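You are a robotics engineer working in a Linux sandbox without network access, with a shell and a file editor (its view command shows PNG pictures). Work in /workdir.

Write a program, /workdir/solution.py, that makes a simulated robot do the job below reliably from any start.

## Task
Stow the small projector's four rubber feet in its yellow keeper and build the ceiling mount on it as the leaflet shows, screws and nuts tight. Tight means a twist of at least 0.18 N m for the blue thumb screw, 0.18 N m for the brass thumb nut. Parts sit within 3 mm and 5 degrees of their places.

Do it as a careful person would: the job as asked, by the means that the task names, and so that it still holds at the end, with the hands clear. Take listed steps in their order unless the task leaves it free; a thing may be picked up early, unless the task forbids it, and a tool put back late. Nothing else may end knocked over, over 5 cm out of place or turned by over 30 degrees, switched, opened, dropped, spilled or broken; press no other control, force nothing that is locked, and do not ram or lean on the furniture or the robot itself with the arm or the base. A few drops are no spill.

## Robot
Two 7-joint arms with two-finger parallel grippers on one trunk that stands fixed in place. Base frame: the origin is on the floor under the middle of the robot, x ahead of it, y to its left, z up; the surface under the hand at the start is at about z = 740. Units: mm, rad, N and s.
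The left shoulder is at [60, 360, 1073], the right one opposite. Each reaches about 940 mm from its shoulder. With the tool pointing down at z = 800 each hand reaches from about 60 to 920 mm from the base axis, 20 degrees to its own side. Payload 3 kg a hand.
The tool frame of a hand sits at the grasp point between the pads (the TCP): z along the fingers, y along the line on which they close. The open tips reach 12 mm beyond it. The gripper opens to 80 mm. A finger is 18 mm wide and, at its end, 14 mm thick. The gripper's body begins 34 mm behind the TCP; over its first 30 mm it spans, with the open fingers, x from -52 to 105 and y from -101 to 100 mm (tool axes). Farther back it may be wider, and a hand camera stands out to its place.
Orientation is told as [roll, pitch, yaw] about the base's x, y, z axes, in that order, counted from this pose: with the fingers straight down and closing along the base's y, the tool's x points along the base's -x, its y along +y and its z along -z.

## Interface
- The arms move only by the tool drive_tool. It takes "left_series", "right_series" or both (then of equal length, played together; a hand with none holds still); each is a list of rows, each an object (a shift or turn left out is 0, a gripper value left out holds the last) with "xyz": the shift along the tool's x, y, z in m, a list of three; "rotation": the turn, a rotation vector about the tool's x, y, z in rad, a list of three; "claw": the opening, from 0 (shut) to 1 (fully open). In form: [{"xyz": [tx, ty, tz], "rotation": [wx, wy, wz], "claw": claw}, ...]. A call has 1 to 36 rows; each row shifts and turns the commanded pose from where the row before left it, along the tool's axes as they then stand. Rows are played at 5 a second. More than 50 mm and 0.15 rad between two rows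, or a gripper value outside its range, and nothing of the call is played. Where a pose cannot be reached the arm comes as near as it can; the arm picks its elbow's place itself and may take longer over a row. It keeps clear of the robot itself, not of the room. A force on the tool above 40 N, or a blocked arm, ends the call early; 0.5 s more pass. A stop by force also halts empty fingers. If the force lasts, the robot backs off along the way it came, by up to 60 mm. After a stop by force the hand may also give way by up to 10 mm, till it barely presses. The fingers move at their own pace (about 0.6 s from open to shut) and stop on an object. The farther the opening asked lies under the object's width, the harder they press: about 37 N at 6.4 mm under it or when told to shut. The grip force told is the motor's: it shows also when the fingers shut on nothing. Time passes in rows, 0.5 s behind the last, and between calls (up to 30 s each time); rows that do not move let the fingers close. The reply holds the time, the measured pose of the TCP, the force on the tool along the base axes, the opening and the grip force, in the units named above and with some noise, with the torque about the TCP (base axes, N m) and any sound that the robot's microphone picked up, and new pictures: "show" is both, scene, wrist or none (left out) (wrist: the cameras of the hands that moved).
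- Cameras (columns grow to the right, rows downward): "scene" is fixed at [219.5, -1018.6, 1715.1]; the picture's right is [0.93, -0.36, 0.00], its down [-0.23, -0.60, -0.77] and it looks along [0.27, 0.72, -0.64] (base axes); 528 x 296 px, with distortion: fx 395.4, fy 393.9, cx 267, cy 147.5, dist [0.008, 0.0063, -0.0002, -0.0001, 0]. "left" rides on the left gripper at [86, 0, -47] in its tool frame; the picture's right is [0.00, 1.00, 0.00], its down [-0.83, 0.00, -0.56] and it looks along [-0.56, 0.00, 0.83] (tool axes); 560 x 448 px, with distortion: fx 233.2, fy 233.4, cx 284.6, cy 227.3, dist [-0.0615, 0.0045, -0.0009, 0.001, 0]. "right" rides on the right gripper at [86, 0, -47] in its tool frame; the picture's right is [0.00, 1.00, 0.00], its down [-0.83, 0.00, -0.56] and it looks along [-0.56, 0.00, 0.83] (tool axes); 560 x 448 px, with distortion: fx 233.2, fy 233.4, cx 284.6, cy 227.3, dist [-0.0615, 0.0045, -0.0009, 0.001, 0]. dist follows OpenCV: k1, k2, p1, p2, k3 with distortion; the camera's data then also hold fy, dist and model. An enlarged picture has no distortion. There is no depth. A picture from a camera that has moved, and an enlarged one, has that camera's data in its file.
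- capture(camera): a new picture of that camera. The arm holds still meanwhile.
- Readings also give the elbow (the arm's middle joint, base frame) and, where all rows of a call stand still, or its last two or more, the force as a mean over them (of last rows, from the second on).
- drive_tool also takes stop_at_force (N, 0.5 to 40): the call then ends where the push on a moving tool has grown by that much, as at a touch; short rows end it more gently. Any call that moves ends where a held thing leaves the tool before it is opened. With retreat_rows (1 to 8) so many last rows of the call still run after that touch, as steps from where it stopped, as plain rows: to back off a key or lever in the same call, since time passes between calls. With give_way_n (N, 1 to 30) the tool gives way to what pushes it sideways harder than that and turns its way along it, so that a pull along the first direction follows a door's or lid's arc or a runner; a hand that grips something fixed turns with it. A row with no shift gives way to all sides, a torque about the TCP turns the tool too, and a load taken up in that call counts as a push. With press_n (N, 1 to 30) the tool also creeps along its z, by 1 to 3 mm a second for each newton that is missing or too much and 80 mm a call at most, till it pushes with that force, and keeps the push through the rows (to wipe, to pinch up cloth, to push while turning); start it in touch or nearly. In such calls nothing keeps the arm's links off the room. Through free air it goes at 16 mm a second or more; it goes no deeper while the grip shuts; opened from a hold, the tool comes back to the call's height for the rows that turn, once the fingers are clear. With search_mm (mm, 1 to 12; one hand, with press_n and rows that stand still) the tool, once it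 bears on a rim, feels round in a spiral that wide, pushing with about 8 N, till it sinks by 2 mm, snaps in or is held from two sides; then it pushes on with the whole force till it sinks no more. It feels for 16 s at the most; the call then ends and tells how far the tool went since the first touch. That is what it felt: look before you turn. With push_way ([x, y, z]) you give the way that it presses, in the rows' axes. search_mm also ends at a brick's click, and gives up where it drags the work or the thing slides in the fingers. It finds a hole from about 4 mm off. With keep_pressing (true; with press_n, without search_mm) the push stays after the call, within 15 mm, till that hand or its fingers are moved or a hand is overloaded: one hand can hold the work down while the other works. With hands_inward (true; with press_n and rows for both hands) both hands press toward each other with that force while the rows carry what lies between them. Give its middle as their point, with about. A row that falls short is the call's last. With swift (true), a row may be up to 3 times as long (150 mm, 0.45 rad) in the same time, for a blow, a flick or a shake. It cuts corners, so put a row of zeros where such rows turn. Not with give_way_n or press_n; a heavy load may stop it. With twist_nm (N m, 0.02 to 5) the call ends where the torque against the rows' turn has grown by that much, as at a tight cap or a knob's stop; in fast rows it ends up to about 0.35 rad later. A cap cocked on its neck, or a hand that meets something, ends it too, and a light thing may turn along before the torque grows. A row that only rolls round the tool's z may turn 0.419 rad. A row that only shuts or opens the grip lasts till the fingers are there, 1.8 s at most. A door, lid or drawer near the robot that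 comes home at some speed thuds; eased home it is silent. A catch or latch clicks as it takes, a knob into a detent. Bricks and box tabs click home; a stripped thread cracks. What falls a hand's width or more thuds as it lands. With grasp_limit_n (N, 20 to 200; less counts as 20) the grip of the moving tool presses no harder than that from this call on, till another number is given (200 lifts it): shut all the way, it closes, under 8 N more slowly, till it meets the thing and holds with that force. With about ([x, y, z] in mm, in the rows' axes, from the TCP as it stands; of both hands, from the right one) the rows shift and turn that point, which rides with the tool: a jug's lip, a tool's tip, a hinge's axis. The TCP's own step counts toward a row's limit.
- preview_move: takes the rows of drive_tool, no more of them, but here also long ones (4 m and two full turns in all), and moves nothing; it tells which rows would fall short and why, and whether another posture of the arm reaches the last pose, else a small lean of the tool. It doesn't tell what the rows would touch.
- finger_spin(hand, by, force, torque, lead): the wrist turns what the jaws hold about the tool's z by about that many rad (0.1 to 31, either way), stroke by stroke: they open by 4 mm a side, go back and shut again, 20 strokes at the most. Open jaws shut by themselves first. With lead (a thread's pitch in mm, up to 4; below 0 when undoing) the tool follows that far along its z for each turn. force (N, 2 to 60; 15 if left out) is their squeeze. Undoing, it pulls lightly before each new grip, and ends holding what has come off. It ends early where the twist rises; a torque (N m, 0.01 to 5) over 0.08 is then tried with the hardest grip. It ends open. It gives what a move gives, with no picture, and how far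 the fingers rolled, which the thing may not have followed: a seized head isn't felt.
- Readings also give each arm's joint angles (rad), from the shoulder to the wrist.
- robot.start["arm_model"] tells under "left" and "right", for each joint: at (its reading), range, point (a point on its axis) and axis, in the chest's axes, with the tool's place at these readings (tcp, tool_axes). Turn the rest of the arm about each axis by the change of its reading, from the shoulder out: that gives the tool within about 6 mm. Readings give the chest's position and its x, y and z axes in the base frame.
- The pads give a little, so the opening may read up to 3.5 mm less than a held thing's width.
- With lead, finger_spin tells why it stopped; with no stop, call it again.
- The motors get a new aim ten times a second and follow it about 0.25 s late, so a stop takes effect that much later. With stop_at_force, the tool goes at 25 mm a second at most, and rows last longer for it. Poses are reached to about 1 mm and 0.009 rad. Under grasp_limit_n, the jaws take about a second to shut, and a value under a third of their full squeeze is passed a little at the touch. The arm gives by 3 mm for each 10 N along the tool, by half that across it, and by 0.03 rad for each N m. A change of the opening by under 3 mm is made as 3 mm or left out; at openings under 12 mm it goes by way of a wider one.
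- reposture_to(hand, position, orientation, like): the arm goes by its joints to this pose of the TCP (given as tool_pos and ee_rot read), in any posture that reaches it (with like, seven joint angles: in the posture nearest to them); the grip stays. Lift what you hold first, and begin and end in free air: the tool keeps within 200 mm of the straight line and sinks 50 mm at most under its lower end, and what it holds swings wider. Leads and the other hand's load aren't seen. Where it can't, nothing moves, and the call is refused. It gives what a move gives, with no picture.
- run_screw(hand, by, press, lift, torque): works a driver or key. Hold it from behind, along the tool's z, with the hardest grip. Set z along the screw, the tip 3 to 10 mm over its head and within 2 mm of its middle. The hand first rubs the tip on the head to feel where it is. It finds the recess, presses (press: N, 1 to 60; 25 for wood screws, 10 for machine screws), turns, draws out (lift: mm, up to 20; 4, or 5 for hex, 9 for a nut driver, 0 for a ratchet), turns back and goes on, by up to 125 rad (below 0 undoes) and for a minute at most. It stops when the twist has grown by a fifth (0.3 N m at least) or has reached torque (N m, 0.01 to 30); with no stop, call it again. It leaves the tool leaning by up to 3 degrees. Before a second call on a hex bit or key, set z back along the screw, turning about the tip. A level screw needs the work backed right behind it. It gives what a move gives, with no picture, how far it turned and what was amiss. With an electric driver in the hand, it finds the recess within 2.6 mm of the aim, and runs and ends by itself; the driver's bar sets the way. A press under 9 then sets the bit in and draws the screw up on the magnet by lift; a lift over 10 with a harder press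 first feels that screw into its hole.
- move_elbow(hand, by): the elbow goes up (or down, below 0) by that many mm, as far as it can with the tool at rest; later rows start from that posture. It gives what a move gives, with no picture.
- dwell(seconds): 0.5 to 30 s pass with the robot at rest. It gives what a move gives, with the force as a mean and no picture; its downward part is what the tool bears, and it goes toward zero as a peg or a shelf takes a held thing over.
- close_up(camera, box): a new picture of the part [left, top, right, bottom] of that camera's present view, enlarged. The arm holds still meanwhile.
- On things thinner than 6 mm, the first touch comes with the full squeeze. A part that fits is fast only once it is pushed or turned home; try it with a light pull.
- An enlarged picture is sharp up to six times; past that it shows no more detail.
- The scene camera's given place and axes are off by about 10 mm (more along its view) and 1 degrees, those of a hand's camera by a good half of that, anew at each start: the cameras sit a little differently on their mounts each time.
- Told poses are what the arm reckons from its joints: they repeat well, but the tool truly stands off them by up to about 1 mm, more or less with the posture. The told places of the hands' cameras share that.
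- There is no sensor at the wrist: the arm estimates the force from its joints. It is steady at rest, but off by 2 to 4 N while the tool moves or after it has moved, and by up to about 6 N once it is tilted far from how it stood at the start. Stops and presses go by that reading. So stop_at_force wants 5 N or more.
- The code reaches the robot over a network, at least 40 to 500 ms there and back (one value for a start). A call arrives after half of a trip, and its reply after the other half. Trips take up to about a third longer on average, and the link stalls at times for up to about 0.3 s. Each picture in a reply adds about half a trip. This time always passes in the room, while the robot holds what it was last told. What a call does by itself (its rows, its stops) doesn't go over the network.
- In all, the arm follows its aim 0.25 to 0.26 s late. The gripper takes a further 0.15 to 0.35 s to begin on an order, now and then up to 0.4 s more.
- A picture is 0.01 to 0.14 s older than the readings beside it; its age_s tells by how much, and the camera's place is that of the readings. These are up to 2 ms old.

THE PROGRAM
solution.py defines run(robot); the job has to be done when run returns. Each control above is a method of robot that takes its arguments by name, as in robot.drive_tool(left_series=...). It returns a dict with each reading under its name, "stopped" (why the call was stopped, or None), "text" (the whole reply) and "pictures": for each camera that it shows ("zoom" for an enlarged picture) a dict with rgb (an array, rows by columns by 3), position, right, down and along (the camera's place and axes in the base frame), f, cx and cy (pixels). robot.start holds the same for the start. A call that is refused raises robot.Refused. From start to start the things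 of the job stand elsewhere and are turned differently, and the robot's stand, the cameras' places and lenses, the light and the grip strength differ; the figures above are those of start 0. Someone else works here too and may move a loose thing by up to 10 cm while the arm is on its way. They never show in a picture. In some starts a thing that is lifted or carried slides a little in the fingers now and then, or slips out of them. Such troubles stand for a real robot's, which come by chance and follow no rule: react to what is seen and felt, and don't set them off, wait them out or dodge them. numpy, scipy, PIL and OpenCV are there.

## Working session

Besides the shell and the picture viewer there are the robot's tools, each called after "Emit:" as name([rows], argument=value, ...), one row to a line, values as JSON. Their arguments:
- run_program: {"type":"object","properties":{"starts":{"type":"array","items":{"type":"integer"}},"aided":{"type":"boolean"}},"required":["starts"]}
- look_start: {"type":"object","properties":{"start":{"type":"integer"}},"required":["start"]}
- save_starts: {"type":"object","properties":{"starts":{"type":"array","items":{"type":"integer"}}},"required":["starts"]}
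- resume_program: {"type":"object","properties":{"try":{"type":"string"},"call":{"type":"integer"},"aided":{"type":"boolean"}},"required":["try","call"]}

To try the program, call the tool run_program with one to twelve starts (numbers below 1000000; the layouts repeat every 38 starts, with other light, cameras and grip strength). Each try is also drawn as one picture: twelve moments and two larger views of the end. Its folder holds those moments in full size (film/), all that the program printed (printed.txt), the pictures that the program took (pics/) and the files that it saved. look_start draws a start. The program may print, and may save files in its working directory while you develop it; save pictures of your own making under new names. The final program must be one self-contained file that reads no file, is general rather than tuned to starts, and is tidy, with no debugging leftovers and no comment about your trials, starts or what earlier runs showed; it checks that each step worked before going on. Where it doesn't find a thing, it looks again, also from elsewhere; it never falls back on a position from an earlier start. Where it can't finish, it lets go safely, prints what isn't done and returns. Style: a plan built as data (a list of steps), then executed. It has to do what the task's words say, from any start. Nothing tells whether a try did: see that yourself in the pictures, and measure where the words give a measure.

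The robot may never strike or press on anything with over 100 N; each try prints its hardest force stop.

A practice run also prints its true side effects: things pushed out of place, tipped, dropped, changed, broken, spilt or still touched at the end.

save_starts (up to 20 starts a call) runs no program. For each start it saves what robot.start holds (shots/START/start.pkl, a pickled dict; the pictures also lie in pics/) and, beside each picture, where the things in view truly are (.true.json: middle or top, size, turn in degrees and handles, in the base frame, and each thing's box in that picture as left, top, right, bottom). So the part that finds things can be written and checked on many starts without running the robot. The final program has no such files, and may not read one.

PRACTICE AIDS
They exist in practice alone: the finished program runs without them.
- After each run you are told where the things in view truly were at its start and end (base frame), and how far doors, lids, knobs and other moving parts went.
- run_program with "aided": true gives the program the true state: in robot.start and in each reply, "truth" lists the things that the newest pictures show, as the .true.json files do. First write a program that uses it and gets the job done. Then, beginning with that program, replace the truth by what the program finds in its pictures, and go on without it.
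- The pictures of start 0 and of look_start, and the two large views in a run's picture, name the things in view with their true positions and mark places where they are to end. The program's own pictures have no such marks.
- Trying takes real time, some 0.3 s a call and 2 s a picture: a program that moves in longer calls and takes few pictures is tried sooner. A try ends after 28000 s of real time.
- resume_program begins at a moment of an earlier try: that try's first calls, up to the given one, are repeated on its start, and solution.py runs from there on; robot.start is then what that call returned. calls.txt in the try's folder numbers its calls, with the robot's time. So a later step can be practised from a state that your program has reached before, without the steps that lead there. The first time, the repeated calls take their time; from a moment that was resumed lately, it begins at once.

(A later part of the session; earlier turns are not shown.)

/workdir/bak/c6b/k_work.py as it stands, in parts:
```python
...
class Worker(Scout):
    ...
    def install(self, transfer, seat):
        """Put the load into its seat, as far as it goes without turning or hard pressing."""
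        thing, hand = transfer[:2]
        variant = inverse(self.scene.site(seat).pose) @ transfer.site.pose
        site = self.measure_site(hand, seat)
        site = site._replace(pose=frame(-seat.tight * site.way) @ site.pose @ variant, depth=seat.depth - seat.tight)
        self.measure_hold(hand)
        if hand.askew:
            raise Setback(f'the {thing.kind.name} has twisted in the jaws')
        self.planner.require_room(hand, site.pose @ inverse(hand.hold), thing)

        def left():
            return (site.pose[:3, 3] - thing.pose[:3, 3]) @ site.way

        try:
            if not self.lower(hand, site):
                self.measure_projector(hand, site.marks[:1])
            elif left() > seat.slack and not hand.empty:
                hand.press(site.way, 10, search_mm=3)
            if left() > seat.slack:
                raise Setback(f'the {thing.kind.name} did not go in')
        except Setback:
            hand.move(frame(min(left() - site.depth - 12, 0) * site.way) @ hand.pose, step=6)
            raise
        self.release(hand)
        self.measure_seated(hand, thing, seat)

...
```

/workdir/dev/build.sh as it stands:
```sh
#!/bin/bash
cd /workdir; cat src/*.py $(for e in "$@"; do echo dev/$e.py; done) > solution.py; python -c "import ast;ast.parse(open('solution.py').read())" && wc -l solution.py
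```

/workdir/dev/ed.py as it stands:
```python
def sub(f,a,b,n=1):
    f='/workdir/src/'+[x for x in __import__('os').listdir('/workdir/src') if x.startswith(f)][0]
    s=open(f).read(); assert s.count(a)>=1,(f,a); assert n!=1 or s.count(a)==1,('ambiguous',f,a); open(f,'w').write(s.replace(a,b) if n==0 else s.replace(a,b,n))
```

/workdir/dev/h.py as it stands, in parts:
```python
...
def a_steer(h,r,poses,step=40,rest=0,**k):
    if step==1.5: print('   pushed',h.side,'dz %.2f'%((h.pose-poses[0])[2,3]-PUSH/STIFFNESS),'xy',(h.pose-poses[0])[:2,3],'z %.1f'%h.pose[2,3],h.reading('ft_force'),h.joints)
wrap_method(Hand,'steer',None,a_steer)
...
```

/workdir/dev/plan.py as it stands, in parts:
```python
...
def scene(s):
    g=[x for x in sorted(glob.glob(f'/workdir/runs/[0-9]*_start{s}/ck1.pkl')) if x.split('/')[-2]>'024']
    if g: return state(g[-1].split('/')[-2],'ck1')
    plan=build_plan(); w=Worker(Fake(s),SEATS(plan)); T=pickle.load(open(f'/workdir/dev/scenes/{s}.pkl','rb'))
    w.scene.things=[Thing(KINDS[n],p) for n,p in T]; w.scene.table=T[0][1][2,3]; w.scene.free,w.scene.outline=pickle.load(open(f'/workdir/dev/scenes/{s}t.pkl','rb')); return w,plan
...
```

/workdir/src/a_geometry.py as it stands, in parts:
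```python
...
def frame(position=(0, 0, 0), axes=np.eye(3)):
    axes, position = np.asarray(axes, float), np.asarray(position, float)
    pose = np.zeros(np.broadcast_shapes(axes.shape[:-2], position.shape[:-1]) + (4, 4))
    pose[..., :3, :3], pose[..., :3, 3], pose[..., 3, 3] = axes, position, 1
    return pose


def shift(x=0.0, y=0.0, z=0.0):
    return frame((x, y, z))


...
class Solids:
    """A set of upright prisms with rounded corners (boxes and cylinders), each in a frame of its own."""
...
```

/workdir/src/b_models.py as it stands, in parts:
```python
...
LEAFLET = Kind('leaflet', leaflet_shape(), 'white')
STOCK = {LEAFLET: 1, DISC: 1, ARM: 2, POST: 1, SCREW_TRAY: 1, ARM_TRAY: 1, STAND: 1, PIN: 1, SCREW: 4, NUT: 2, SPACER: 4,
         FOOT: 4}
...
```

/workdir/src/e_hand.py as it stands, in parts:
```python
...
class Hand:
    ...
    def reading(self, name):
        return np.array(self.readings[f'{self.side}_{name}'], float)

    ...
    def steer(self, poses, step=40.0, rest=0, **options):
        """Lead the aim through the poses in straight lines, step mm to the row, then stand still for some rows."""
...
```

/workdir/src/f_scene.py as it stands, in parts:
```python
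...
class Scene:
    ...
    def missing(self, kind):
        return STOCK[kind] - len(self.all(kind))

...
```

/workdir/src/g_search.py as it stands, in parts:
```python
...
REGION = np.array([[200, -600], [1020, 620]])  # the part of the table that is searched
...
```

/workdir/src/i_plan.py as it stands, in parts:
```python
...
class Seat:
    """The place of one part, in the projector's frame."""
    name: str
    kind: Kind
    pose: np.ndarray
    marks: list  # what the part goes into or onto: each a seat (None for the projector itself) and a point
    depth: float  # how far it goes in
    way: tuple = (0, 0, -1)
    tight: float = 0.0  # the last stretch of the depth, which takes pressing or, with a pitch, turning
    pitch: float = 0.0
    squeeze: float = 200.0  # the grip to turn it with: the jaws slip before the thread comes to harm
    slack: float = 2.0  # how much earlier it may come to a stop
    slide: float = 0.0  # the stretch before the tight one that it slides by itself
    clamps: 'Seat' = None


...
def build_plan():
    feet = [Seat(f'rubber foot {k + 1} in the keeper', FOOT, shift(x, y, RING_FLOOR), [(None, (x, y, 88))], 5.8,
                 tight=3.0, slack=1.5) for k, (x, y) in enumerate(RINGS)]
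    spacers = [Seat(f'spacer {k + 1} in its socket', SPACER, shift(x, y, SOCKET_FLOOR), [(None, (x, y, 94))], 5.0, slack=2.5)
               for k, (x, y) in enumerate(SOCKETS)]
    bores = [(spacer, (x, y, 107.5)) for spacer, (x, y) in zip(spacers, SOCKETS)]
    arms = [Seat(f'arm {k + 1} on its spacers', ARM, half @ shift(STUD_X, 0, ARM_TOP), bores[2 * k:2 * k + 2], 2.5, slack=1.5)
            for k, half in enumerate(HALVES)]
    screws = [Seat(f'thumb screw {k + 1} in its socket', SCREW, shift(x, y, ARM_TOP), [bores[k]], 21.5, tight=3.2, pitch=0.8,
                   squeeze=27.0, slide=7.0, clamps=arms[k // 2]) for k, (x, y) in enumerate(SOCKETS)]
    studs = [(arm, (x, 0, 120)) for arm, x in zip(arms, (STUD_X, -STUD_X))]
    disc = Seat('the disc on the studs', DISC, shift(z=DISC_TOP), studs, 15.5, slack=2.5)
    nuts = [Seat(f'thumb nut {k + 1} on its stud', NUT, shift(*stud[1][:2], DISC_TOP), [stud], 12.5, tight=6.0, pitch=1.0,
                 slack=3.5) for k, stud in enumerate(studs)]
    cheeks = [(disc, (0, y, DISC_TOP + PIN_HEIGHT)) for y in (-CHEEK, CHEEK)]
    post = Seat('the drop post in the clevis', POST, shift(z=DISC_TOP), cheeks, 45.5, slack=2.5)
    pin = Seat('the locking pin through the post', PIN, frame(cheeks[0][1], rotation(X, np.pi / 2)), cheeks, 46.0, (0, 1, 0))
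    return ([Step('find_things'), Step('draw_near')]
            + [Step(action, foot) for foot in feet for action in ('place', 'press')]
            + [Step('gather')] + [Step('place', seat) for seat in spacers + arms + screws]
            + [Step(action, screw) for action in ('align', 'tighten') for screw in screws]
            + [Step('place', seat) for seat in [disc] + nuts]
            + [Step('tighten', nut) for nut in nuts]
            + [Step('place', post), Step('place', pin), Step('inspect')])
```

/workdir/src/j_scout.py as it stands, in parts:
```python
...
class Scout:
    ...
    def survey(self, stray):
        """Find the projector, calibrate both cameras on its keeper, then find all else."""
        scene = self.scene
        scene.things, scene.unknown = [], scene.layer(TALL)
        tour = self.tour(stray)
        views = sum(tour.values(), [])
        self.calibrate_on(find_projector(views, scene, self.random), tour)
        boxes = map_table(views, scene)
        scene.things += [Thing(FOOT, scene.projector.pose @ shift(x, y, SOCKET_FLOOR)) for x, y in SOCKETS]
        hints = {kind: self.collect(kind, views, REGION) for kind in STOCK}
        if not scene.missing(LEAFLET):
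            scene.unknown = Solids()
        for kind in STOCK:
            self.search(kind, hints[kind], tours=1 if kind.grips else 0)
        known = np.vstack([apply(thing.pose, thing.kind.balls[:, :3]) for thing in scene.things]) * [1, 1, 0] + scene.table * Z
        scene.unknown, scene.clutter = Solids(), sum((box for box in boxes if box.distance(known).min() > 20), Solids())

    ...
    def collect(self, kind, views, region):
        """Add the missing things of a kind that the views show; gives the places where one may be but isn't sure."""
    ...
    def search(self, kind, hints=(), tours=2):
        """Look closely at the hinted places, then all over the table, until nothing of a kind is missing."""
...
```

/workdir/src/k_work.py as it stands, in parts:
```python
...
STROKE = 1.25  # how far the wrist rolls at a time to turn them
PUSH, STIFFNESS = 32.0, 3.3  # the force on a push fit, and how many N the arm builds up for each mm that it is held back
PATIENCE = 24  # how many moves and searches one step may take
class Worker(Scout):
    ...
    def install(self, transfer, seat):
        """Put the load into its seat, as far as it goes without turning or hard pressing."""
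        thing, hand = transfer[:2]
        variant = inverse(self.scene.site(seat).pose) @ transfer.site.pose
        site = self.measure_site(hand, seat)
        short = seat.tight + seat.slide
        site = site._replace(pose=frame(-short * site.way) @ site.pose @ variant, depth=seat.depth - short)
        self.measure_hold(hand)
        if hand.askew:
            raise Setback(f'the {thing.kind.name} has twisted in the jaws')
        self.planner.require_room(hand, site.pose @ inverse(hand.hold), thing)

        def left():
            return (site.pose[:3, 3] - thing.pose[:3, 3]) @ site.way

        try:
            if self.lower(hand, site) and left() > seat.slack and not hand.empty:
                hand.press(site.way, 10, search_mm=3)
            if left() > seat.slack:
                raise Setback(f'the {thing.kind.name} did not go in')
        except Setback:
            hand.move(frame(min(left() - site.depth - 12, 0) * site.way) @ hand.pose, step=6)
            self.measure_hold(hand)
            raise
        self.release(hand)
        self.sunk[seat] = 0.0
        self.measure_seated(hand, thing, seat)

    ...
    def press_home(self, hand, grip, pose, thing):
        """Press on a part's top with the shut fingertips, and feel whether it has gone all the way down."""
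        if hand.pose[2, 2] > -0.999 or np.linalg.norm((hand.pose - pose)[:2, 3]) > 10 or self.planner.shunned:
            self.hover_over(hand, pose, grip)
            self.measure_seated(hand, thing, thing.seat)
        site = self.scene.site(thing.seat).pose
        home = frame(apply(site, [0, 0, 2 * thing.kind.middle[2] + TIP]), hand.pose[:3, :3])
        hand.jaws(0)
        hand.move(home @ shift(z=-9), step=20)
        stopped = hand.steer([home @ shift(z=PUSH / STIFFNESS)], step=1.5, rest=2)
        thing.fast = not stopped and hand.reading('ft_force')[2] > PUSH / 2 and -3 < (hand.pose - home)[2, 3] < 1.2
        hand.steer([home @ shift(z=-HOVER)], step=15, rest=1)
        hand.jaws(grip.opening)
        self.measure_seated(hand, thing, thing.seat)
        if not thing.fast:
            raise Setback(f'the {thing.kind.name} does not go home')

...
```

```bash
cd /workdir; cat > dev/t.py <<'E'
exec(open('/workdir/dev/ed.py').read())
sub('k',"PUSH, STIFFNESS = 32.0, 3.3  # the force on a push fit, and how many N the arm builds up for each mm that it is held back",
    "PUSH = 10.0  # how far the hand aims beyond the end of a push fit: the arm's give turns that into the force")
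sub('k',"""        stopped = hand.steer([home @ shift(z=PUSH / STIFFNESS)], step=1.5, rest=2)
        thing.fast = not stopped and hand.reading('ft_force')[2] > PUSH / 2 and -3 < (hand.pose - home)[2, 3] < 1.2
""","""        stopped = hand.steer([home @ shift(z=PUSH + 1.5 * min(len(self.planner.shunned), 3))], step=1.5, rest=2)
        thing.fast = not stopped and hand.reading('ft_force')[2] > 8 and -3 < (hand.pose - home)[2, 3] < 1.6
""")
sub('k',"""        short = seat.tight + seat.slide
        site = site._replace(pose=frame(-short * site.way) @ site.pose @ variant, depth=seat.depth - short)
""","""        site = site._replace(pose=frame(-seat.tight * site.way) @ site.pose @ variant, depth=seat.depth - seat.tight)
""")
sub('i',"    slide: float = 0.0  # the stretch before the tight one that it slides by itself\n","")
sub('i',"squeeze=27.0, slide=7.0, clamps","squeeze=27.0, clamps")
sub('j',"""        hints = {kind: self.collect(kind, views, REGION) for kind in STOCK}
        if not scene.missing(LEAFLET):
            scene.unknown = Solids()
        for kind in STOCK:
            self.search(kind, hints[kind], tours=1 if kind.grips else 0)
""","""        self.search(LEAFLET, self.collect(LEAFLET, views, REGION), tours=1)
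        if not scene.missing(LEAFLET):
            scene.unknown = Solids()
        hints = {kind: self.collect(kind, views, REGION) for kind in STOCK}
        for kind in STOCK:
            self.search(kind, hints[kind], tours=2 if kind.grips else 0)
""")
E
python dev/t.py; sed -i "s#((h.pose-poses\[0\])\[2,3\]-PUSH/STIFFNESS)#((h.pose-poses[0])[2,3]-PUSH-1.5*min(len(WK[0].planner.shunned),3))#" dev/h.py; grep -n "pushed" dev/h.py | cut -c1-160; sed -n 140,275p src/b_models.py; cat src/f_scene.py
```

```text
71:    if step==1.5: print('   pushed',h.side,'dz %.2f'%((h.pose-poses[0])[2,3]-PUSH-1.5*min(len(WK[0].planner.shunned),3)),'xy',(h.pose-poses[0])[:2,3],'z %.1f

def hand_solids(gap):
    """What hides the view of the hand's own camera."""
    return sum((block(low, high, 0, turn(Z, half) @ shift(y=gap / 2)) for low, high, _ in FINGER_BOXES
                for half in (0, np.pi)), block((-26, -102, -100), (26, 102, -34)))


PAD_MIDDLE, TIP = 3.4, 12.2  # along the tool's z
TO_LENS = unit([86, 0, -50])  # from the pads, in the tool's axes
Grip = namedtuple('Grip', 'tool width opening cost square spare', defaults=[False, False])


def grips(centre, width, angles, backs=(0,), cost=0.0, about=FIXED, square=True):
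    """Grips that close along y on a centre: they lean about y by the angles and may be drawn back a little."""
    return [Grip(frame(centre) @ spun @ turn(Y, rad(angle)) @ frame(axes=DOWN) @ shift(z=-PAD_MIDDLE - back), width, width + 9,
                 cost + (back / 8) ** 2, square and angle == 0) for spun in about for angle in angles for back in backs]


def head_on(tool):
    """Whether the camera looks along a turned part that the tool holds, so that its tilt doesn't show."""
    return tool[2, :3] @ TO_LENS > 0.92


class Kind:
    """What all things of one sort share: shape, colour, symmetries, grips and the ways to lie.

    leans: how it rests on a level surface; tilts: how else it may be found; painted: the heights between which it
    has its colour; holds: the grips to try (a kind without any stands level on the table); spares: more grips, only
    to get it out of an awkward place.
    """

    def __init__(self, name, shape, colour, turns=FIXED, holds=(), leans=((Y, 0),), tilts=(), painted=(-99, 130), spares=()):
        self.name, self.shape, self.colour, self.turns = name, shape, colour, turns
        self.round = len(turns) > 2
        self.grips = [grip._replace(cost=grip.cost + 3 * (self.round and head_on(grip.tool))) for grip in self.fitting(holds)]
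        self.spares = self.fitting(self.varied([*holds, *spares], 1500)) if holds else []
        self.proof = 0.62 if holds else 0.5  # the merit from which a find counts
        corners = shape.solids.hulls().reshape(-1, 3)
        self.middle = (corners.min(0) + corners.max(0)) / 2
        self.radius = np.linalg.norm(corners - self.middle, axis=1).max()
        self.rests = [self.resting(turn(axis, rad(angle))) for axis, angle in leans]
        leans = np.array([turn(axis, rad(angle)) for axis, angle in [*leans, *tilts]])
        self.attitudes = (SPINS[:, None] @ leans).reshape(-1, 4, 4)
        low, high = corners.min(0), corners.max(0)
        margin, count = 6 + self.radius / 20, int(np.clip(2 * self.radius, 60, 240))
        points = np.random.default_rng(0).uniform(low - margin, high + margin, (30000, 3))
        distance = shape.solids.distance(points)
        skin = np.vstack([shape.edges[::1 + len(shape.edges) // 80, :3], points[np.abs(distance + 0.3) < 0.3][:30]])
        self.balls = np.c_[skin, np.zeros(len(skin))]
        distance = np.maximum(distance, np.maximum(painted[0] - points[:, 2], points[:, 2] - painted[1]))
        self.inner = points[distance < -0.4][:count]  # points that have its colour, and points around it that don't
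        if high[2] - low[2] < 50 and not self.round:
            points[:, 2] = np.median(self.inner[:, 2])
            distance = shape.solids.distance(points)
        self.outer = points[(distance > 3) & (distance < margin)][:count]

    def fitting(self, holds):
        """The grips in which the open hand is clear of the thing itself."""
        spheres = [carried(grip.tool[None], np.vstack([PALM, finger_balls(grip.opening)])) for grip in holds]
        return list(compress(holds, self.shape.solids.room(np.vstack(spheres), 2) > 1)) if holds else []

    def varied(self, holds, count):
        """Grips near the given ones: off the pads' middle, leaning a little otherwise, and with the jaws less open."""
        random, pad = np.random.default_rng(0), shift(z=PAD_MIDDLE)
        jogs = random.uniform(-1, 1, (count, 7)) * [5.5, 0, 1, 0, 0.15, 0, 0.13 * self.round]
        return [Grip(turn(Z, jog[6]) @ grip.tool @ pad @ from_twist(jog[:6]) @ inverse(pad), grip.width, grip.width + 5,
                     grip.cost + 1 + (jog[0] / 6) ** 2, spare=True) for grip, jog in zip(cycle(holds), jogs)]

    def resting(self, lean):
        """The leaning pose that has the middle over the origin and the lowest point at height zero."""
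        x, y, _ = apply(lean, self.middle)
        return shift(-x, -y, -self.shape.solids.moved(lean).bounds()[0][:, 2].min()) @ lean


AROUND, BACKWARDS = range(-135, 136, 15), range(150, 211, 15)
ANY_SIDE = ((Y, 0), (Y, 90), (Y, 180))
PROPPED = ((Y, 45), (Y, 135))
QUARTER = turn(Z, [np.pi / 2])


def end_grips(low, high, backs):
    """Grips on the two ends of a turned part, to get it out of a narrow place."""
    return grips((0, 0, (low + high) / 2), high - low, [0], backs, 0.5, turn(X, [np.pi / 2, -np.pi / 2]), square=False)


FOOT = Kind('rubber foot', foot_shape(), 'dark', SPINS,
            grips((0, 0, 11.5), 16.4, AROUND, (2, 4.5, 7.5)) + end_grips(0, 16.8, (2.5, 6)), ANY_SIDE[:2])
SPACER = Kind('spacer', spacer_shape(), 'white', SPINS,
              grips((0, 0, 11), 16.7, AROUND, (2, 4.5, 7.5)) + end_grips(0, 18.6, (2.5, 6)), ANY_SIDE, PROPPED,
              spares=grips((0, 0, 6), 16.7, [*AROUND, *BACKWARDS], (2, 7.5)))
SCREW = Kind('thumb screw', screw_shape(), 'blue', SPINS,
             grips((0, 0, 13), 25.8, AROUND, (0, 3, 6)) + end_grips(-22.3, 19, (0, 3.5)),
             ANY_SIDE[1:], ((Y, 0), (Y, 70), (Y, 110)), (7, 19),
             grips((0, 0, 13), 25.8, BACKWARDS, (3, 6)) + grips((0, 0, -15), 4.5, [*AROUND, *BACKWARDS], (2, 5, 7), 0.5))
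NUT = Kind('thumb nut', nut_shape(), 'yellow', SPINS,
           grips((0, 0, 10.5), 26.4, AROUND, (1, 3.5, 6)) + end_grips(0, 15.9, (1, 5, 9)), ANY_SIDE, PROPPED,
           spares=grips((0, 0, 10.5), 26.4, BACKWARDS, (3.5, 6)))
PIN = Kind('locking pin', pin_shape(), 'red', SPINS, grips((0, 0, 15), 16.0, AROUND, (0, 3, 6)),
           ((Y, 82.6),), ((Y, 90),), (0, 30), grips((0, 0, -15), 7.1, AROUND, (4, 7), 0.5))
ARM = Kind('mount arm', arm_shape(), 'white', FIXED,
           grips((0, 0, 9), 5.9, [0], [1.5], about=SPINS) + grips((0, 0, 12.5), 5.9, [-20, 20], cost=0.3, about=SPINS[::2])
           + grips((0, 0, 13.8), 5.9, [-40, 40], cost=0.8, about=SPINS[::2]),
           ((Y, 18.6),), ((Y, 0), (X, 10), (X, -10)), (-3, 0))
DISC = Kind('mount disc', disc_shape(), 'white', HALVES,
            grips((0, 0, 38), 37.2, range(-60, 61, 10))  # above the pin's holes, in which a pad could catch
            + grips((0, 17.1, 24), 37.0, range(-60, 61, 15), cost=1.5, about=QUARTER)
            + grips((0, -17.1, 24), 37.0, range(-60, 61, 15), cost=1.5, about=QUARTER))
POST = Kind('drop post', post_shape(), 'white', HALVES,
            grips((0, 0, 81), 50.0, range(-30, 31, 10)) + grips((24, 0, 82.5), 50.0, range(30, 136, 15), cost=0.3)
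            + grips((-24, 0, 82.5), 50.0, range(-135, -29, 15), cost=0.3)
            + grips((0, 0, 60), 29.6, [-120, -105, -90, -75, -60, 60, 75, 90, 105, 120], [6], 0.2, QUARTER),
            ((Y, 0), (X, 82.4), (Y, 68.6)), ((X, 36), (Y, 36), (Y, 180)),
            spares=[grip for z in (12, 35, 55) for grip in grips((0, 0, z), 29.6, [*AROUND, *BACKWARDS], (0, 6), 0.5, SPINS[:7:6])]
            + grips((0, 0, 82.5), 51.0, range(-24, 25, 8), about=turn(X, rad([-35, -29, -22, -14, 14, 22, 29, 35]))))
PROJECTOR = Kind('projector', projector_shape(), 'dark', painted=(70, 80))
KEEPER = Kind('keeper', keeper_shape(), 'yellow')
SCREW_TRAY = Kind('screw tray', screw_tray_shape(), 'grey')
ARM_TRAY = Kind('arm tray', arm_tray_shape(), 'grey', HALVES)
STAND = Kind('post stand', stand_shape(), 'grey', HALVES)
LEAFLET = Kind('leaflet', leaflet_shape(), 'white')
STOCK = {LEAFLET: 1, DISC: 1, ARM: 2, POST: 1, SCREW_TRAY: 1, ARM_TRAY: 1, STAND: 1, PIN: 1, SCREW: 4, NUT: 2, SPACER: 4,
         FOOT: 4}


# For dragging the projector: grips on each of its sockets, and points all round its sides.
SOCKET_GRIPS = [grips((x, y, 91), 28.5, [0], about=SPINS[::2]) + grips((x, y, 94), 28.5, [-40, -20, 20, 40], about=SPINS[::2])
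                for x, y in SOCKETS]
# For centring an arm's end round its spacer: grips across each of its legs.
LEG_GRIPS = {side: grips((27.3, 44.7 * side, -1.5), 23.0, [-20, 0, 20], [4.5], about=turn(Z, side * np.arctan2(72, 44)) @ HALVES)
             for side in (-1, 1)}
LABEL = block((-42, -18, PLATEAU), (42, 18, PLATEAU + 10))
FLANKS = Shape(10.0).box((-130, -105, 4), (130, 105, 76), 14).box((37, -127, 4), (107, -105, 40)).edges[:, :4] * [1, 1, 1, 0]
# ------------------------------------------------------------------------------------------------- scene

Site = namedtuple('Site', 'pose way depth marks')  # where a thing goes, how it goes in and what has to be seen


class Thing:
    def __init__(self, kind, pose):
        self.kind, self.pose = kind, pose
        self.seat = None  # the seat that it has been put in
        self.remote = False  # whether it has to be fetched before the assembly is in the way
        self.aligned = False  # whether what it clamps there has been centred under it
        self.fast = False  # whether it has been pressed home or screwed tight there

    @property
    def solids(self):
        return self.kind.shape.solids.moved(self.pose)

    @property
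    def middle(self):
        return apply(self.pose, self.kind.middle)

    def is_twin(self, other):
        return np.mean(other.solids.distance(apply(self.pose, self.kind.inner)) < 2) > 0.3

    def gap_to(self, other):
        return other.solids.distance(apply(self.pose, self.kind.balls[:, :3])).min()


class Scene:
    """What is known of the things on the table."""

    def __init__(self, table):
        self.table = table
        self.things = []
        self.free = np.zeros((0, 3))  # points of the table that were seen bare, each with the bare radius round it
        self.outline = rectangle(2000, 2000)  # of the table, anticlockwise
        self.clutter = Solids()  # keeps the hands off what is not part of the job
        self.unknown = Solids()  # keeps the hands off what has not been found yet

    def all(self, kind):
        return [thing for thing in self.things if thing.kind is kind]

    def loose(self, kind=None):
        return [thing for thing in self.things if thing.kind.grips and not thing.seat and kind in (None, thing.kind)]

    @property
    def projector(self):
        return self.all(PROJECTOR)[0]

    def missing(self, kind):
        return STOCK[kind] - len(self.all(kind))

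    def layer(self, height, near=200.0):
        """The room up to some height over the table, from some distance ahead of the robot on."""
        return block((near, -2000, self.table - 60), (2000, 2000, self.table + height))

    def level(self, pose):
        return frame(np.r_[pose[:2, 3], self.table], rotation(Z, heading(pose)))

    def solids(self, *but):
        return sum((thing.solids for thing in self.things if thing not in but), self.layer(0, -200) + self.clutter)

    def over_table(self, points, margin=0.0):
        inside = np.ones(len(points), bool)
        for corner, way in zip(self.outline, unit(np.roll(self.outline, -1, 0) - self.outline)):
            inside &= (points[:, :2] - corner) @ [-way[1], way[0]] > margin
        return inside

    def riders(self):
        """The things that stand on the projector."""
        local = [np.abs(apply(inverse(self.projector.pose), thing.middle) - [0, 0, 140]) for thing in self.things]
        return [thing for thing, place in zip(self.things, local)
                if (place < [130, 105, 60]).all() and thing.kind is not PROJECTOR]

    def assembly(self):
        """The projector with what has been built onto it, as one model."""
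        shape = Shape().include(PROJECTOR.shape)
        for thing in self.things:
            if thing.seat:
                shape.include(thing.kind.shape, inverse(self.projector.pose) @ thing.pose)
        return shape

    def place(self, thing, pose):
        if thing.kind is PROJECTOR:
            for rider in self.riders():
                rider.pose = pose @ inverse(thing.pose) @ rider.pose
        thing.pose = pose

    @contextmanager
    def supposing(self, without, pose=None):
        """For a while, leave out some things and have the projector at another pose."""
        things, poses = self.things, [thing.pose for thing in self.things]
        self.things = [thing for thing in things if thing not in without]
        self.place(self.projector, self.projector.pose if pose is None else pose)
        try:
            yield
        finally:
            self.things = things
            for thing, kept in zip(things, poses):
                thing.pose = kept

    def anchor(self, seat):
        """The thing that is in a seat (the projector for no seat)."""
        return next((thing for thing in self.things if thing.seat is seat), None) if seat else self.projector

    def site(self, seat):
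        """Where a seat is now, going by the things that bear its marks."""
        base = self.projector.pose
        marks = np.array([apply(closest(self.anchor(by).pose @ by.kind.turns @ inverse(by.pose), base)
                                if by and self.anchor(by) else base, point) for by, point in seat.marks])
        planned = apply(base, [point for _, point in seat.marks])
        twist = angle_about(Z, planned[-1] - planned[0], marks[-1] - marks[0]) if len(marks) > 1 else 0.0
        change = frame(marks.mean(0)) @ turn(Z, twist) @ frame(-planned.mean(0)) @ base
        return Site(change @ seat.pose, change[:3, :3] @ seat.way, seat.depth, marks)

    def sits(self, thing, seat):
        """Whether a thing is in a seat; one that is not fast yet may stand out by the tight stretch."""
        site, spare = self.site(seat), 0 if thing.fast else 1.3 * seat.tight
        off = thing.middle - apply(site.pose, thing.kind.middle)
        return (-3 < -off @ site.way < 2.2 + spare + seat.pitch and np.linalg.norm(np.cross(off, site.way)) < (4.0 if spare else 2.8)
                and twist_between(thing.kind, thing.pose, site.pose) < rad(20 if spare else 4.5))

    def intruders(self, seat):
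        """The loose things that are in a seat or on the way into it."""
        site = self.site(seat)
        way_in = carried(frame(-np.outer(np.linspace(0, site.depth + 8, 8), site.way)) @ site.pose, seat.kind.balls)
        return [thing for thing in self.loose() if thing.solids.room(way_in, 2).min() < 2]
```

```bash
cd /workdir
bash dev/build.sh h; python -c "
import solution" ; rm -f log.txt
```

```text
2703 solution.py
```

Emit:
run_program(starts=[27,25,33,23,34,35,36,37])

```text
start 27: the program ran to its end; ended at 532 s after 360 calls; force stops 0; side effects: none; picture: runs/043_start27/film.png
truly, at the start (base frame, mm): small projector middle [687.0, 69.0, 787.0], turned -2.0 degrees; rubber foot middle [585.0, 10.0, 838.0], turned -2.0 degrees; rubber foot middle [589.0, 154.0, 838.0], turned -2.0 degrees; rubber foot middle [785.0, 5.0, 838.0], turned -2.0 degrees; rubber foot middle [789.0, 149.0, 838.0], turned -2.0 degrees; white spacer middle [482.0, 46.0, 749.0], turned 80.0 degrees; white spacer middle [516.0, -80.0, 749.0], turned 41.0 degrees; white spacer middle [525.0, 100.0, 749.0], turned -94.0 degrees; white spacer middle [636.0, -206.0, 757.0], turned 179.0 degrees; mount arm middle [666.0, 428.0, 752.0], turned -114.0 degrees; mount arm middle [545.0, 289.0, 764.0], turned -109.0 degrees; mount disc middle [819.0, -198.0, 764.0], turned -86.0 degrees; drop post middle [862.0, 200.0, 784.0], turned -89.0 degrees; red locking pin middle [603.0, -234.0, 764.0], turned -90.0 degrees; blue thumb screw middle [860.0, 94.0, 753.0], turned -120.0 degrees; blue thumb screw middle [624.0, -113.0, 761.0], turned -14.0 degrees
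truly, at the end (base frame, mm): small projector middle [622.0, 80.0, 787.0], turned -9.0 degrees; rubber foot middle [628.0, 7.0, 831.0], turned 21.0 degrees; rubber foot middle [593.0, 12.0, 831.0], turned 5.0 degrees; rubber foot middle [665.0, 1.0, 831.0], turned -9.0 degrees; rubber foot middle [558.0, 18.0, 831.0], turned 6.0 degrees; white spacer middle [480.0, 143.0, 749.0], turned 82.0 degrees; white spacer middle [516.0, -80.0, 749.0], turned 41.0 degrees; white spacer middle [440.0, -285.0, 749.0], turned 139.0 degrees; white spacer middle [636.0, -206.0, 757.0], turned 179.0 degrees; mount arm middle [666.0, 428.0, 752.0], turned -114.0 degrees; mount arm middle [545.0, 289.0, 764.0], turned -109.0 degrees; mount disc middle [819.0, -198.0, 764.0], turned -86.0 degrees; drop post middle [862.0, 200.0, 784.0], turned -89.0 degrees; red locking pin middle [603.0, -234.0, 764.0], turned -90.0 degrees; blue thumb screw middle [860.0, 94.0, 753.0], turned -120.0 degrees; blue thumb screw middle [624.0, -113.0, 761.0], turned -14.0 degrees
ENOUGH at 10 t 531 cpu 85 | pull | 10:spacer is not seen where it should be | pull | pull | 10:left arm finds no clear path | 10:left arm finds no clear path | 10:left arm finds no clear path | 10:left arm finds no clear path (12 events)

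start 25: the program ran to its end; ended at 2070 s after 1511 calls; force stops 0; side effects: none; picture: runs/043_start25/film.png
truly, at the start (base frame, mm): small projector middle [662.0, 17.0, 787.0], turned -6.0 degrees; rubber foot middle [556.0, -34.0, 838.0], turned -6.0 degrees; rubber foot middle [571.0, 109.0, 838.0], turned -6.0 degrees; rubber foot middle [755.0, -54.0, 838.0], turned -6.0 degrees; rubber foot middle [770.0, 89.0, 838.0], turned -6.0 degrees; white spacer middle [865.0, 36.0, 749.0], turned -104.0 degrees; white spacer middle [491.0, -245.0, 749.0], turned -73.0 degrees; white spacer middle [859.0, -327.0, 749.0], turned 62.0 degrees; white spacer middle [461.0, -298.0, 749.0], turned 127.0 degrees; mount arm middle [551.0, 397.0, 752.0], turned 50.0 degrees; mount arm middle [635.0, 220.0, 764.0], turned -83.0 degrees; mount disc middle [825.0, -217.0, 764.0], turned -89.0 degrees; drop post middle [937.0, 341.0, 784.0], turned -90.0 degrees; red locking pin middle [614.0, -281.0, 764.0], turned -93.0 degrees; blue thumb screw middle [699.0, -381.0, 753.0], turned -109.0 degrees; blue thumb screw middle [837.0, -23.0, 753.0], turned 71.0 degrees
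truly, at the end (base frame, mm): small projector middle [603.0, -5.0, 787.0], turned -2.0 degrees; rubber foot middle [547.0, -76.0, 831.0], turned -68.0 degrees; rubber foot middle [584.0, -76.0, 831.0], turned 28.0 degrees; rubber foot middle [619.0, -77.0, 831.0], turned -31.0 degrees; rubber foot middle [655.0, -78.0, 831.0], turned 12.0 degrees; white spacer middle [502.0, -64.0, 838.0], turned -41.0 degrees; white spacer middle [706.0, 75.0, 838.0], turned -27.0 degrees; white spacer middle [505.0, 80.0, 838.0], turned 113.0 degrees; white spacer middle [701.0, -69.0, 838.0], turned 131.0 degrees; mount arm middle [525.0, 8.0, 846.0], turned 179.0 degrees; mount arm middle [681.0, 4.0, 846.0], turned -2.0 degrees; mount disc middle [604.0, 5.0, 872.0], turned 179.0 degrees; drop post middle [604.0, 5.0, 895.0], turned 178.0 degrees; red locking pin middle [603.0, -6.0, 878.0], turned -1.0 degrees; blue thumb screw middle [701.0, -69.0, 846.0], turned -88.0 degrees; blue thumb screw middle [705.0, 75.0, 846.0], turned 8.0 degrees
DONE t 2070 cpu 95 | pull | pull | 10:there is no room for hand at thumb screw | pull | 34:drop post was not between jaws as planned (5 events)

start 33: the program ran to its end; ended at 2424 s after 1559 calls; force stops 1, the hardest at 40 N; side effects: none; picture: runs/043_start33/film.png
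truly, at the start (base frame, mm): small projector middle [639.0, -20.0, 787.0], turned -90.0 degrees; rubber foot middle [578.0, 80.0, 838.0], turned -90.0 degrees; rubber foot middle [722.0, 80.0, 838.0], turned -90.0 degrees; rubber foot middle [578.0, -120.0, 838.0], turned -90.0 degrees; rubber foot middle [722.0, -120.0, 838.0], turned -90.0 degrees; white spacer middle [730.0, -239.0, 749.0], turned 148.0 degrees; white spacer middle [677.0, -308.0, 749.0], turned 94.0 degrees; white spacer middle [689.0, -391.0, 749.0], turned -35.0 degrees; white spacer middle [422.0, -34.0, 749.0], turned 128.0 degrees; mount arm middle [468.0, 318.0, 758.0], turned -65.0 degrees; mount arm middle [478.0, 185.0, 764.0], turned -102.0 degrees; mount disc middle [832.0, -348.0, 764.0], turned -92.0 degrees; drop post middle [832.0, 335.0, 784.0], turned 89.0 degrees; red locking pin middle [551.0, -337.0, 764.0], turned -90.0 degrees; blue thumb screw middle [670.0, -183.0, 753.0], turned 148.0 degrees; blue thumb screw middle [476.0, -92.0, 753.0], turned 83.0 degrees
truly, at the end (base frame, mm): small projector middle [674.0, 11.0, 787.0], turned -94.0 degrees; rubber foot middle [606.0, 70.0, 831.0], turned -64.0 degrees; rubber foot middle [598.0, -38.0, 831.0], turned 162.0 degrees; rubber foot middle [601.0, -2.0, 831.0], turned -124.0 degrees; rubber foot middle [604.0, 34.0, 831.0], turned -124.0 degrees; white spacer middle [605.0, -84.0, 838.0], turned -180.0 degrees; white spacer middle [763.0, 104.0, 838.0], turned 94.0 degrees; white spacer middle [749.0, -95.0, 838.0], turned 15.0 degrees; white spacer middle [620.0, 115.0, 838.0], turned 137.0 degrees; mount arm middle [690.0, 88.0, 846.0], turned 85.0 degrees; mount arm middle [679.0, -68.0, 846.0], turned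 -95.0 degrees; mount disc middle [684.0, 10.0, 872.0], turned -94.0 degrees; drop post middle [685.0, 10.0, 895.0], turned 86.0 degrees; red locking pin middle [673.0, 10.0, 878.0], turned -93.0 degrees; blue thumb screw middle [620.0, 116.0, 846.0], turned 36.0 degrees; blue thumb screw middle [764.0, 105.0, 846.0], turned 93.0 degrees
DONE t 2423 cpu 108 | 8:left arm was stopped: stopped (left hand): held thing left t | pull | pull | 14:spacer is not seen where it should be | 26:thumb screw could not be turned (5 events)

start 23: the program ran to its end; ended at 2471 s after 1641 calls; force stops 0; side effects: none; picture: runs/043_start23/film.png
truly, at the start (base frame, mm): small projector middle [497.0, 110.0, 787.0], turned -4.0 degrees; rubber foot middle [393.0, 56.0, 838.0], turned -4.0 degrees; rubber foot middle [403.0, 199.0, 838.0], turned -4.0 degrees; rubber foot middle [592.0, 42.0, 838.0], turned -4.0 degrees; rubber foot middle [602.0, 186.0, 838.0], turned -4.0 degrees; white spacer middle [795.0, -270.0, 749.0], turned -49.0 degrees; white spacer middle [601.0, -99.0, 757.0], turned -154.0 degrees; white spacer middle [665.0, -353.0, 749.0], turned 87.0 degrees; white spacer middle [716.0, -303.0, 749.0], turned -77.0 degrees; mount arm middle [618.0, 385.0, 764.0], turned 80.0 degrees; mount arm middle [605.0, 314.0, 764.0], turned -100.0 degrees; mount disc middle [775.0, -153.0, 764.0], turned -90.0 degrees; drop post middle [744.0, 146.0, 784.0], turned -167.0 degrees; red locking pin middle [551.0, -237.0, 764.0], turned -90.0 degrees; blue thumb screw middle [717.0, 39.0, 753.0], turned -35.0 degrees; blue thumb screw middle [666.0, -257.0, 760.0], turned -77.0 degrees
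truly, at the end (base frame, mm): small projector middle [495.0, 109.0, 787.0], turned -4.0 degrees; rubber foot middle [508.0, 37.0, 831.0], turned 41.0 degrees; rubber foot middle [544.0, 34.0, 831.0], turned 10.0 degrees; rubber foot middle [471.0, 39.0, 831.0], turned 26.0 degrees; rubber foot middle [435.0, 41.0, 831.0], turned 11.0 degrees; white spacer middle [400.0, 198.0, 838.0], turned 20.0 degrees; white spacer middle [391.0, 55.0, 838.0], turned -160.0 degrees; white spacer middle [600.0, 185.0, 838.0], turned 113.0 degrees; white spacer middle [590.0, 41.0, 838.0], turned -47.0 degrees; mount arm middle [572.0, 114.0, 846.0], turned -4.0 degrees; mount arm middle [418.0, 125.0, 846.0], turned 176.0 degrees; mount disc middle [496.0, 120.0, 872.0], turned -4.0 degrees; drop post middle [497.0, 120.0, 895.0], turned -4.0 degrees; red locking pin middle [495.0, 109.0, 878.0], turned -5.0 degrees; blue thumb screw middle [400.0, 199.0, 846.0], turned 54.0 degrees; blue thumb screw middle [391.0, 55.0, 846.0], turned 125.0 degrees
DONE t 2470 cpu 88 | 20:thumb screw or something else was in way of fingers | 32:thumb nut does not get tight | 36:rubber foot has left its place (3 events)

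start 34: the program ran to its end; ended at 1877 s after 1366 calls; force stops 1, the hardest at 52 N; side effects: none; picture: runs/043_start34/film.png
truly, at the start (base frame, mm): small projector middle [750.0, -16.0, 787.0], turned 6.0 degrees; rubber foot middle [657.0, -86.0, 838.0], turned 6.0 degrees; rubber foot middle [642.0, 57.0, 838.0], turned 6.0 degrees; rubber foot middle [856.0, -66.0, 838.0], turned 6.0 degrees; rubber foot middle [841.0, 77.0, 838.0], turned 6.0 degrees; white spacer middle [508.0, -238.0, 749.0], turned -41.0 degrees; white spacer middle [445.0, -56.0, 749.0], turned 174.0 degrees; white spacer middle [736.0, -438.0, 749.0], turned -152.0 degrees; white spacer middle [547.0, -119.0, 749.0], turned 52.0 degrees; mount arm middle [515.0, 265.0, 762.0], turned -73.0 degrees; mount arm middle [620.0, 200.0, 764.0], turned -71.0 degrees; mount disc middle [852.0, -370.0, 764.0], turned 100.0 degrees; drop post middle [869.0, 309.0, 784.0], turned 96.0 degrees; red locking pin middle [597.0, -313.0, 764.0], turned -92.0 degrees; blue thumb screw middle [815.0, -189.0, 753.0], turned 8.0 degrees; blue thumb screw middle [495.0, -54.0, 753.0], turned -160.0 degrees
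truly, at the end (base frame, mm): small projector middle [647.0, 33.0, 787.0], turned 20.0 degrees; rubber foot middle [622.0, -53.0, 831.0], turned 6.0 degrees; rubber foot middle [689.0, -29.0, 831.0], turned -10.0 degrees; rubber foot middle [723.0, -16.0, 831.0], turned -25.0 degrees; rubber foot middle [656.0, -41.0, 831.0], turned -25.0 degrees; white spacer middle [713.0, 145.0, 838.0], turned -13.0 degrees; white spacer middle [762.0, 10.0, 838.0], turned 99.0 degrees; white spacer middle [574.0, -59.0, 838.0], turned -114.0 degrees; white spacer middle [526.0, 76.0, 838.0], turned 164.0 degrees; mount arm middle [570.0, 17.0, 846.0], turned -160.0 degrees; mount arm middle [716.0, 70.0, 846.0], turned 20.0 degrees; mount disc middle [643.0, 44.0, 872.0], turned -161.0 degrees; drop post middle [642.0, 44.0, 895.0], turned 19.0 degrees; red locking pin middle [646.0, 33.0, 878.0], turned 19.0 degrees; blue thumb screw middle [713.0, 145.0, 846.0], turned 121.0 degrees; blue thumb screw middle [525.0, 76.0, 846.0], turned 48.0 degrees
DONE t 1876 cpu 73 | pull | 5:rubber foot does not go home (2 events)

start 35: the program ran to its end; ended at 2663 s after 1818 calls; force stops 1, the hardest at 42 N; side effects: none; picture: runs/043_start35/film.png
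truly, at the start (base frame, mm): small projector middle [677.0, 39.0, 787.0], turned -92.0 degrees; rubber foot middle [620.0, 141.0, 838.0], turned -92.0 degrees; rubber foot middle [764.0, 135.0, 838.0], turned -92.0 degrees; rubber foot middle [612.0, -59.0, 838.0], turned -92.0 degrees; rubber foot middle [756.0, -65.0, 838.0], turned -92.0 degrees; white spacer middle [830.0, -137.0, 749.0], turned -144.0 degrees; white spacer middle [544.0, -385.0, 749.0], turned -75.0 degrees; white spacer middle [465.0, -96.0, 749.0], turned -2.0 degrees; white spacer middle [578.0, -148.0, 757.0], turned 155.0 degrees; mount arm middle [604.0, 395.0, 752.0], turned 58.0 degrees; mount arm middle [675.0, 257.0, 764.0], turned -88.0 degrees; mount disc middle [902.0, -296.0, 764.0], turned -31.0 degrees; drop post middle [919.0, 361.0, 784.0], turned 140.0 degrees; red locking pin middle [588.0, -277.0, 764.0], turned -90.0 degrees; blue thumb screw middle [736.0, -211.0, 753.0], turned -10.0 degrees; blue thumb screw middle [875.0, -34.0, 753.0], turned -57.0 degrees
truly, at the end (base frame, mm): small projector middle [673.0, 64.0, 787.0], turned -89.0 degrees; rubber foot middle [600.0, 117.0, 831.0], turned -59.0 degrees; rubber foot middle [601.0, 82.0, 831.0], turned -74.0 degrees; rubber foot middle [602.0, 45.0, 831.0], turned -134.0 degrees; rubber foot middle [603.0, 9.0, 831.0], turned -119.0 degrees; white spacer middle [613.0, -36.0, 838.0], turned -27.0 degrees; white spacer middle [610.0, 164.0, 838.0], turned 12.0 degrees; white spacer middle [757.0, -34.0, 838.0], turned 176.0 degrees; mount arm middle [683.0, 143.0, 846.0], turned 91.0 degrees; mount arm middle [685.0, -14.0, 846.0], turned -90.0 degrees; mount disc middle [685.0, 65.0, 872.0], turned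 90.0 degrees; drop post middle [685.0, 65.0, 895.0], turned 90.0 degrees; red locking pin middle [674.0, 65.0, 878.0], turned -90.0 degrees; blue thumb screw middle [754.0, 166.0, 846.0], turned 46.0 degrees; blue thumb screw middle [613.0, -37.0, 846.0], turned -29.0 degrees; blue thumb screw middle [757.0, -34.0, 846.0], turned -106.0 degrees
DONE t 2663 cpu 80 | 3:rubber foot does not go home | pull | pull | 33:thumb nut does not get tight | 33:thumb nut could not be turned | 33:thumb nut does not get tight (6 events)

start 36: the program ran to its end; ended at 2113 s after 1353 calls; force stops 0; side effects: none; picture: runs/043_start36/film.png
truly, at the start (base frame, mm): small projector middle [639.0, 30.0, 787.0], turned -90.0 degrees; rubber foot middle [578.0, 130.0, 838.0], turned -90.0 degrees; rubber foot middle [722.0, 130.0, 838.0], turned -90.0 degrees; rubber foot middle [578.0, -70.0, 838.0], turned -90.0 degrees; rubber foot middle [722.0, -70.0, 838.0], turned -90.0 degrees; white spacer middle [479.0, -108.0, 749.0], turned -120.0 degrees; white spacer middle [560.0, -387.0, 749.0], turned -41.0 degrees; white spacer middle [574.0, -223.0, 757.0], turned -99.0 degrees; white spacer middle [805.0, -143.0, 749.0], turned -94.0 degrees; mount arm middle [540.0, 421.0, 757.0], turned -73.0 degrees; mount arm middle [555.0, 268.0, 764.0], turned -90.0 degrees; mount disc middle [821.0, -292.0, 764.0], turned -9.0 degrees; drop post middle [763.0, 382.0, 784.0], turned 27.0 degrees; red locking pin middle [551.0, -287.0, 764.0], turned -90.0 degrees; blue thumb screw middle [451.0, -224.0, 753.0], turned -144.0 degrees; blue thumb screw middle [458.0, -308.0, 753.0], turned -97.0 degrees
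truly, at the end (base frame, mm): small projector middle [595.0, 35.0, 787.0], turned -92.0 degrees; rubber foot middle [524.0, 57.0, 831.0], turned -63.0 degrees; rubber foot middle [526.0, 93.0, 831.0], turned -63.0 degrees; rubber foot middle [523.0, 21.0, 831.0], turned -122.0 degrees; rubber foot middle [522.0, -16.0, 831.0], turned -122.0 degrees; white spacer middle [530.0, -61.0, 838.0], turned -1.0 degrees; white spacer middle [673.0, -68.0, 838.0], turned -75.0 degrees; mount arm middle [608.0, 113.0, 846.0], turned 88.0 degrees; mount arm middle [603.0, -42.0, 846.0], turned -93.0 degrees; mount disc middle [606.0, 34.0, 872.0], turned 88.0 degrees; drop post middle [607.0, 34.0, 895.0], turned -92.0 degrees; red locking pin middle [595.0, 35.0, 878.0], turned -92.0 degrees; blue thumb screw middle [674.0, -68.0, 846.0], turned -104.0 degrees; blue thumb screw middle [538.0, 138.0, 846.0], turned 36.0 degrees; blue thumb screw middle [682.0, 132.0, 846.0], turned 3.0 degrees; blue thumb screw middle [530.0, -62.0, 846.0], turned -121.0 degrees
DONE t 2113 cpu 80 | pull | pull | pull (3 events)

start 37: the program ran to its end; ended at 2090 s after 1360 calls; force stops 0; side effects: none; picture: runs/043_start37/film.png
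truly, at the start (base frame, mm): small projector middle [683.0, -8.0, 787.0], turned -91.0 degrees; rubber foot middle [623.0, 93.0, 838.0], turned -91.0 degrees; rubber foot middle [767.0, 90.0, 838.0], turned -91.0 degrees; rubber foot middle [620.0, -107.0, 838.0], turned -91.0 degrees; rubber foot middle [764.0, -110.0, 838.0], turned -91.0 degrees; white spacer middle [522.0, -278.0, 749.0], turned 7.0 degrees; white spacer middle [512.0, -196.0, 749.0], turned -148.0 degrees; white spacer middle [705.0, -429.0, 749.0], turned -69.0 degrees; white spacer middle [654.0, -441.0, 749.0], turned -88.0 degrees; mount arm middle [643.0, 347.0, 753.0], turned 162.0 degrees; mount arm middle [622.0, 182.0, 764.0], turned -91.0 degrees; mount disc middle [820.0, -270.0, 764.0], turned -90.0 degrees; drop post middle [853.0, 99.0, 784.0], turned 90.0 degrees; red locking pin middle [619.0, -337.0, 764.0], turned -90.0 degrees; blue thumb screw middle [833.0, -103.0, 753.0], turned 4.0 degrees; blue thumb screw middle [508.0, -369.0, 752.0], turned -87.0 degrees
truly, at the end (base frame, mm): small projector middle [659.0, -43.0, 787.0], turned -93.0 degrees; rubber foot middle [590.0, 14.0, 831.0], turned -63.0 degrees; rubber foot middle [585.0, -94.0, 831.0], turned -63.0 degrees; rubber foot middle [589.0, -22.0, 831.0], turned -123.0 degrees; rubber foot middle [587.0, -58.0, 831.0], turned -123.0 degrees; white spacer middle [602.0, 59.0, 838.0], turned 41.0 degrees; white spacer middle [746.0, 53.0, 838.0], turned 110.0 degrees; white spacer middle [737.0, -146.0, 838.0], turned -57.0 degrees; white spacer middle [594.0, -140.0, 838.0], turned -37.0 degrees; mount arm middle [674.0, 34.0, 846.0], turned 87.0 degrees; mount arm middle [667.0, -121.0, 846.0], turned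 -92.0 degrees; mount disc middle [669.0, -42.0, 872.0], turned -92.0 degrees; drop post middle [670.0, -42.0, 895.0], turned 87.0 degrees; red locking pin middle [658.0, -41.0, 878.0], turned -92.0 degrees; blue thumb screw middle [737.0, -147.0, 846.0], turned -110.0 degrees; blue thumb screw middle [593.0, -140.0, 846.0], turned -156.0 degrees
DONE t 2090 cpu 88 | 3:rubber foot does not go home | 3:rubber foot does not go home | 3:rubber foot does not go home | pull (4 events)
```

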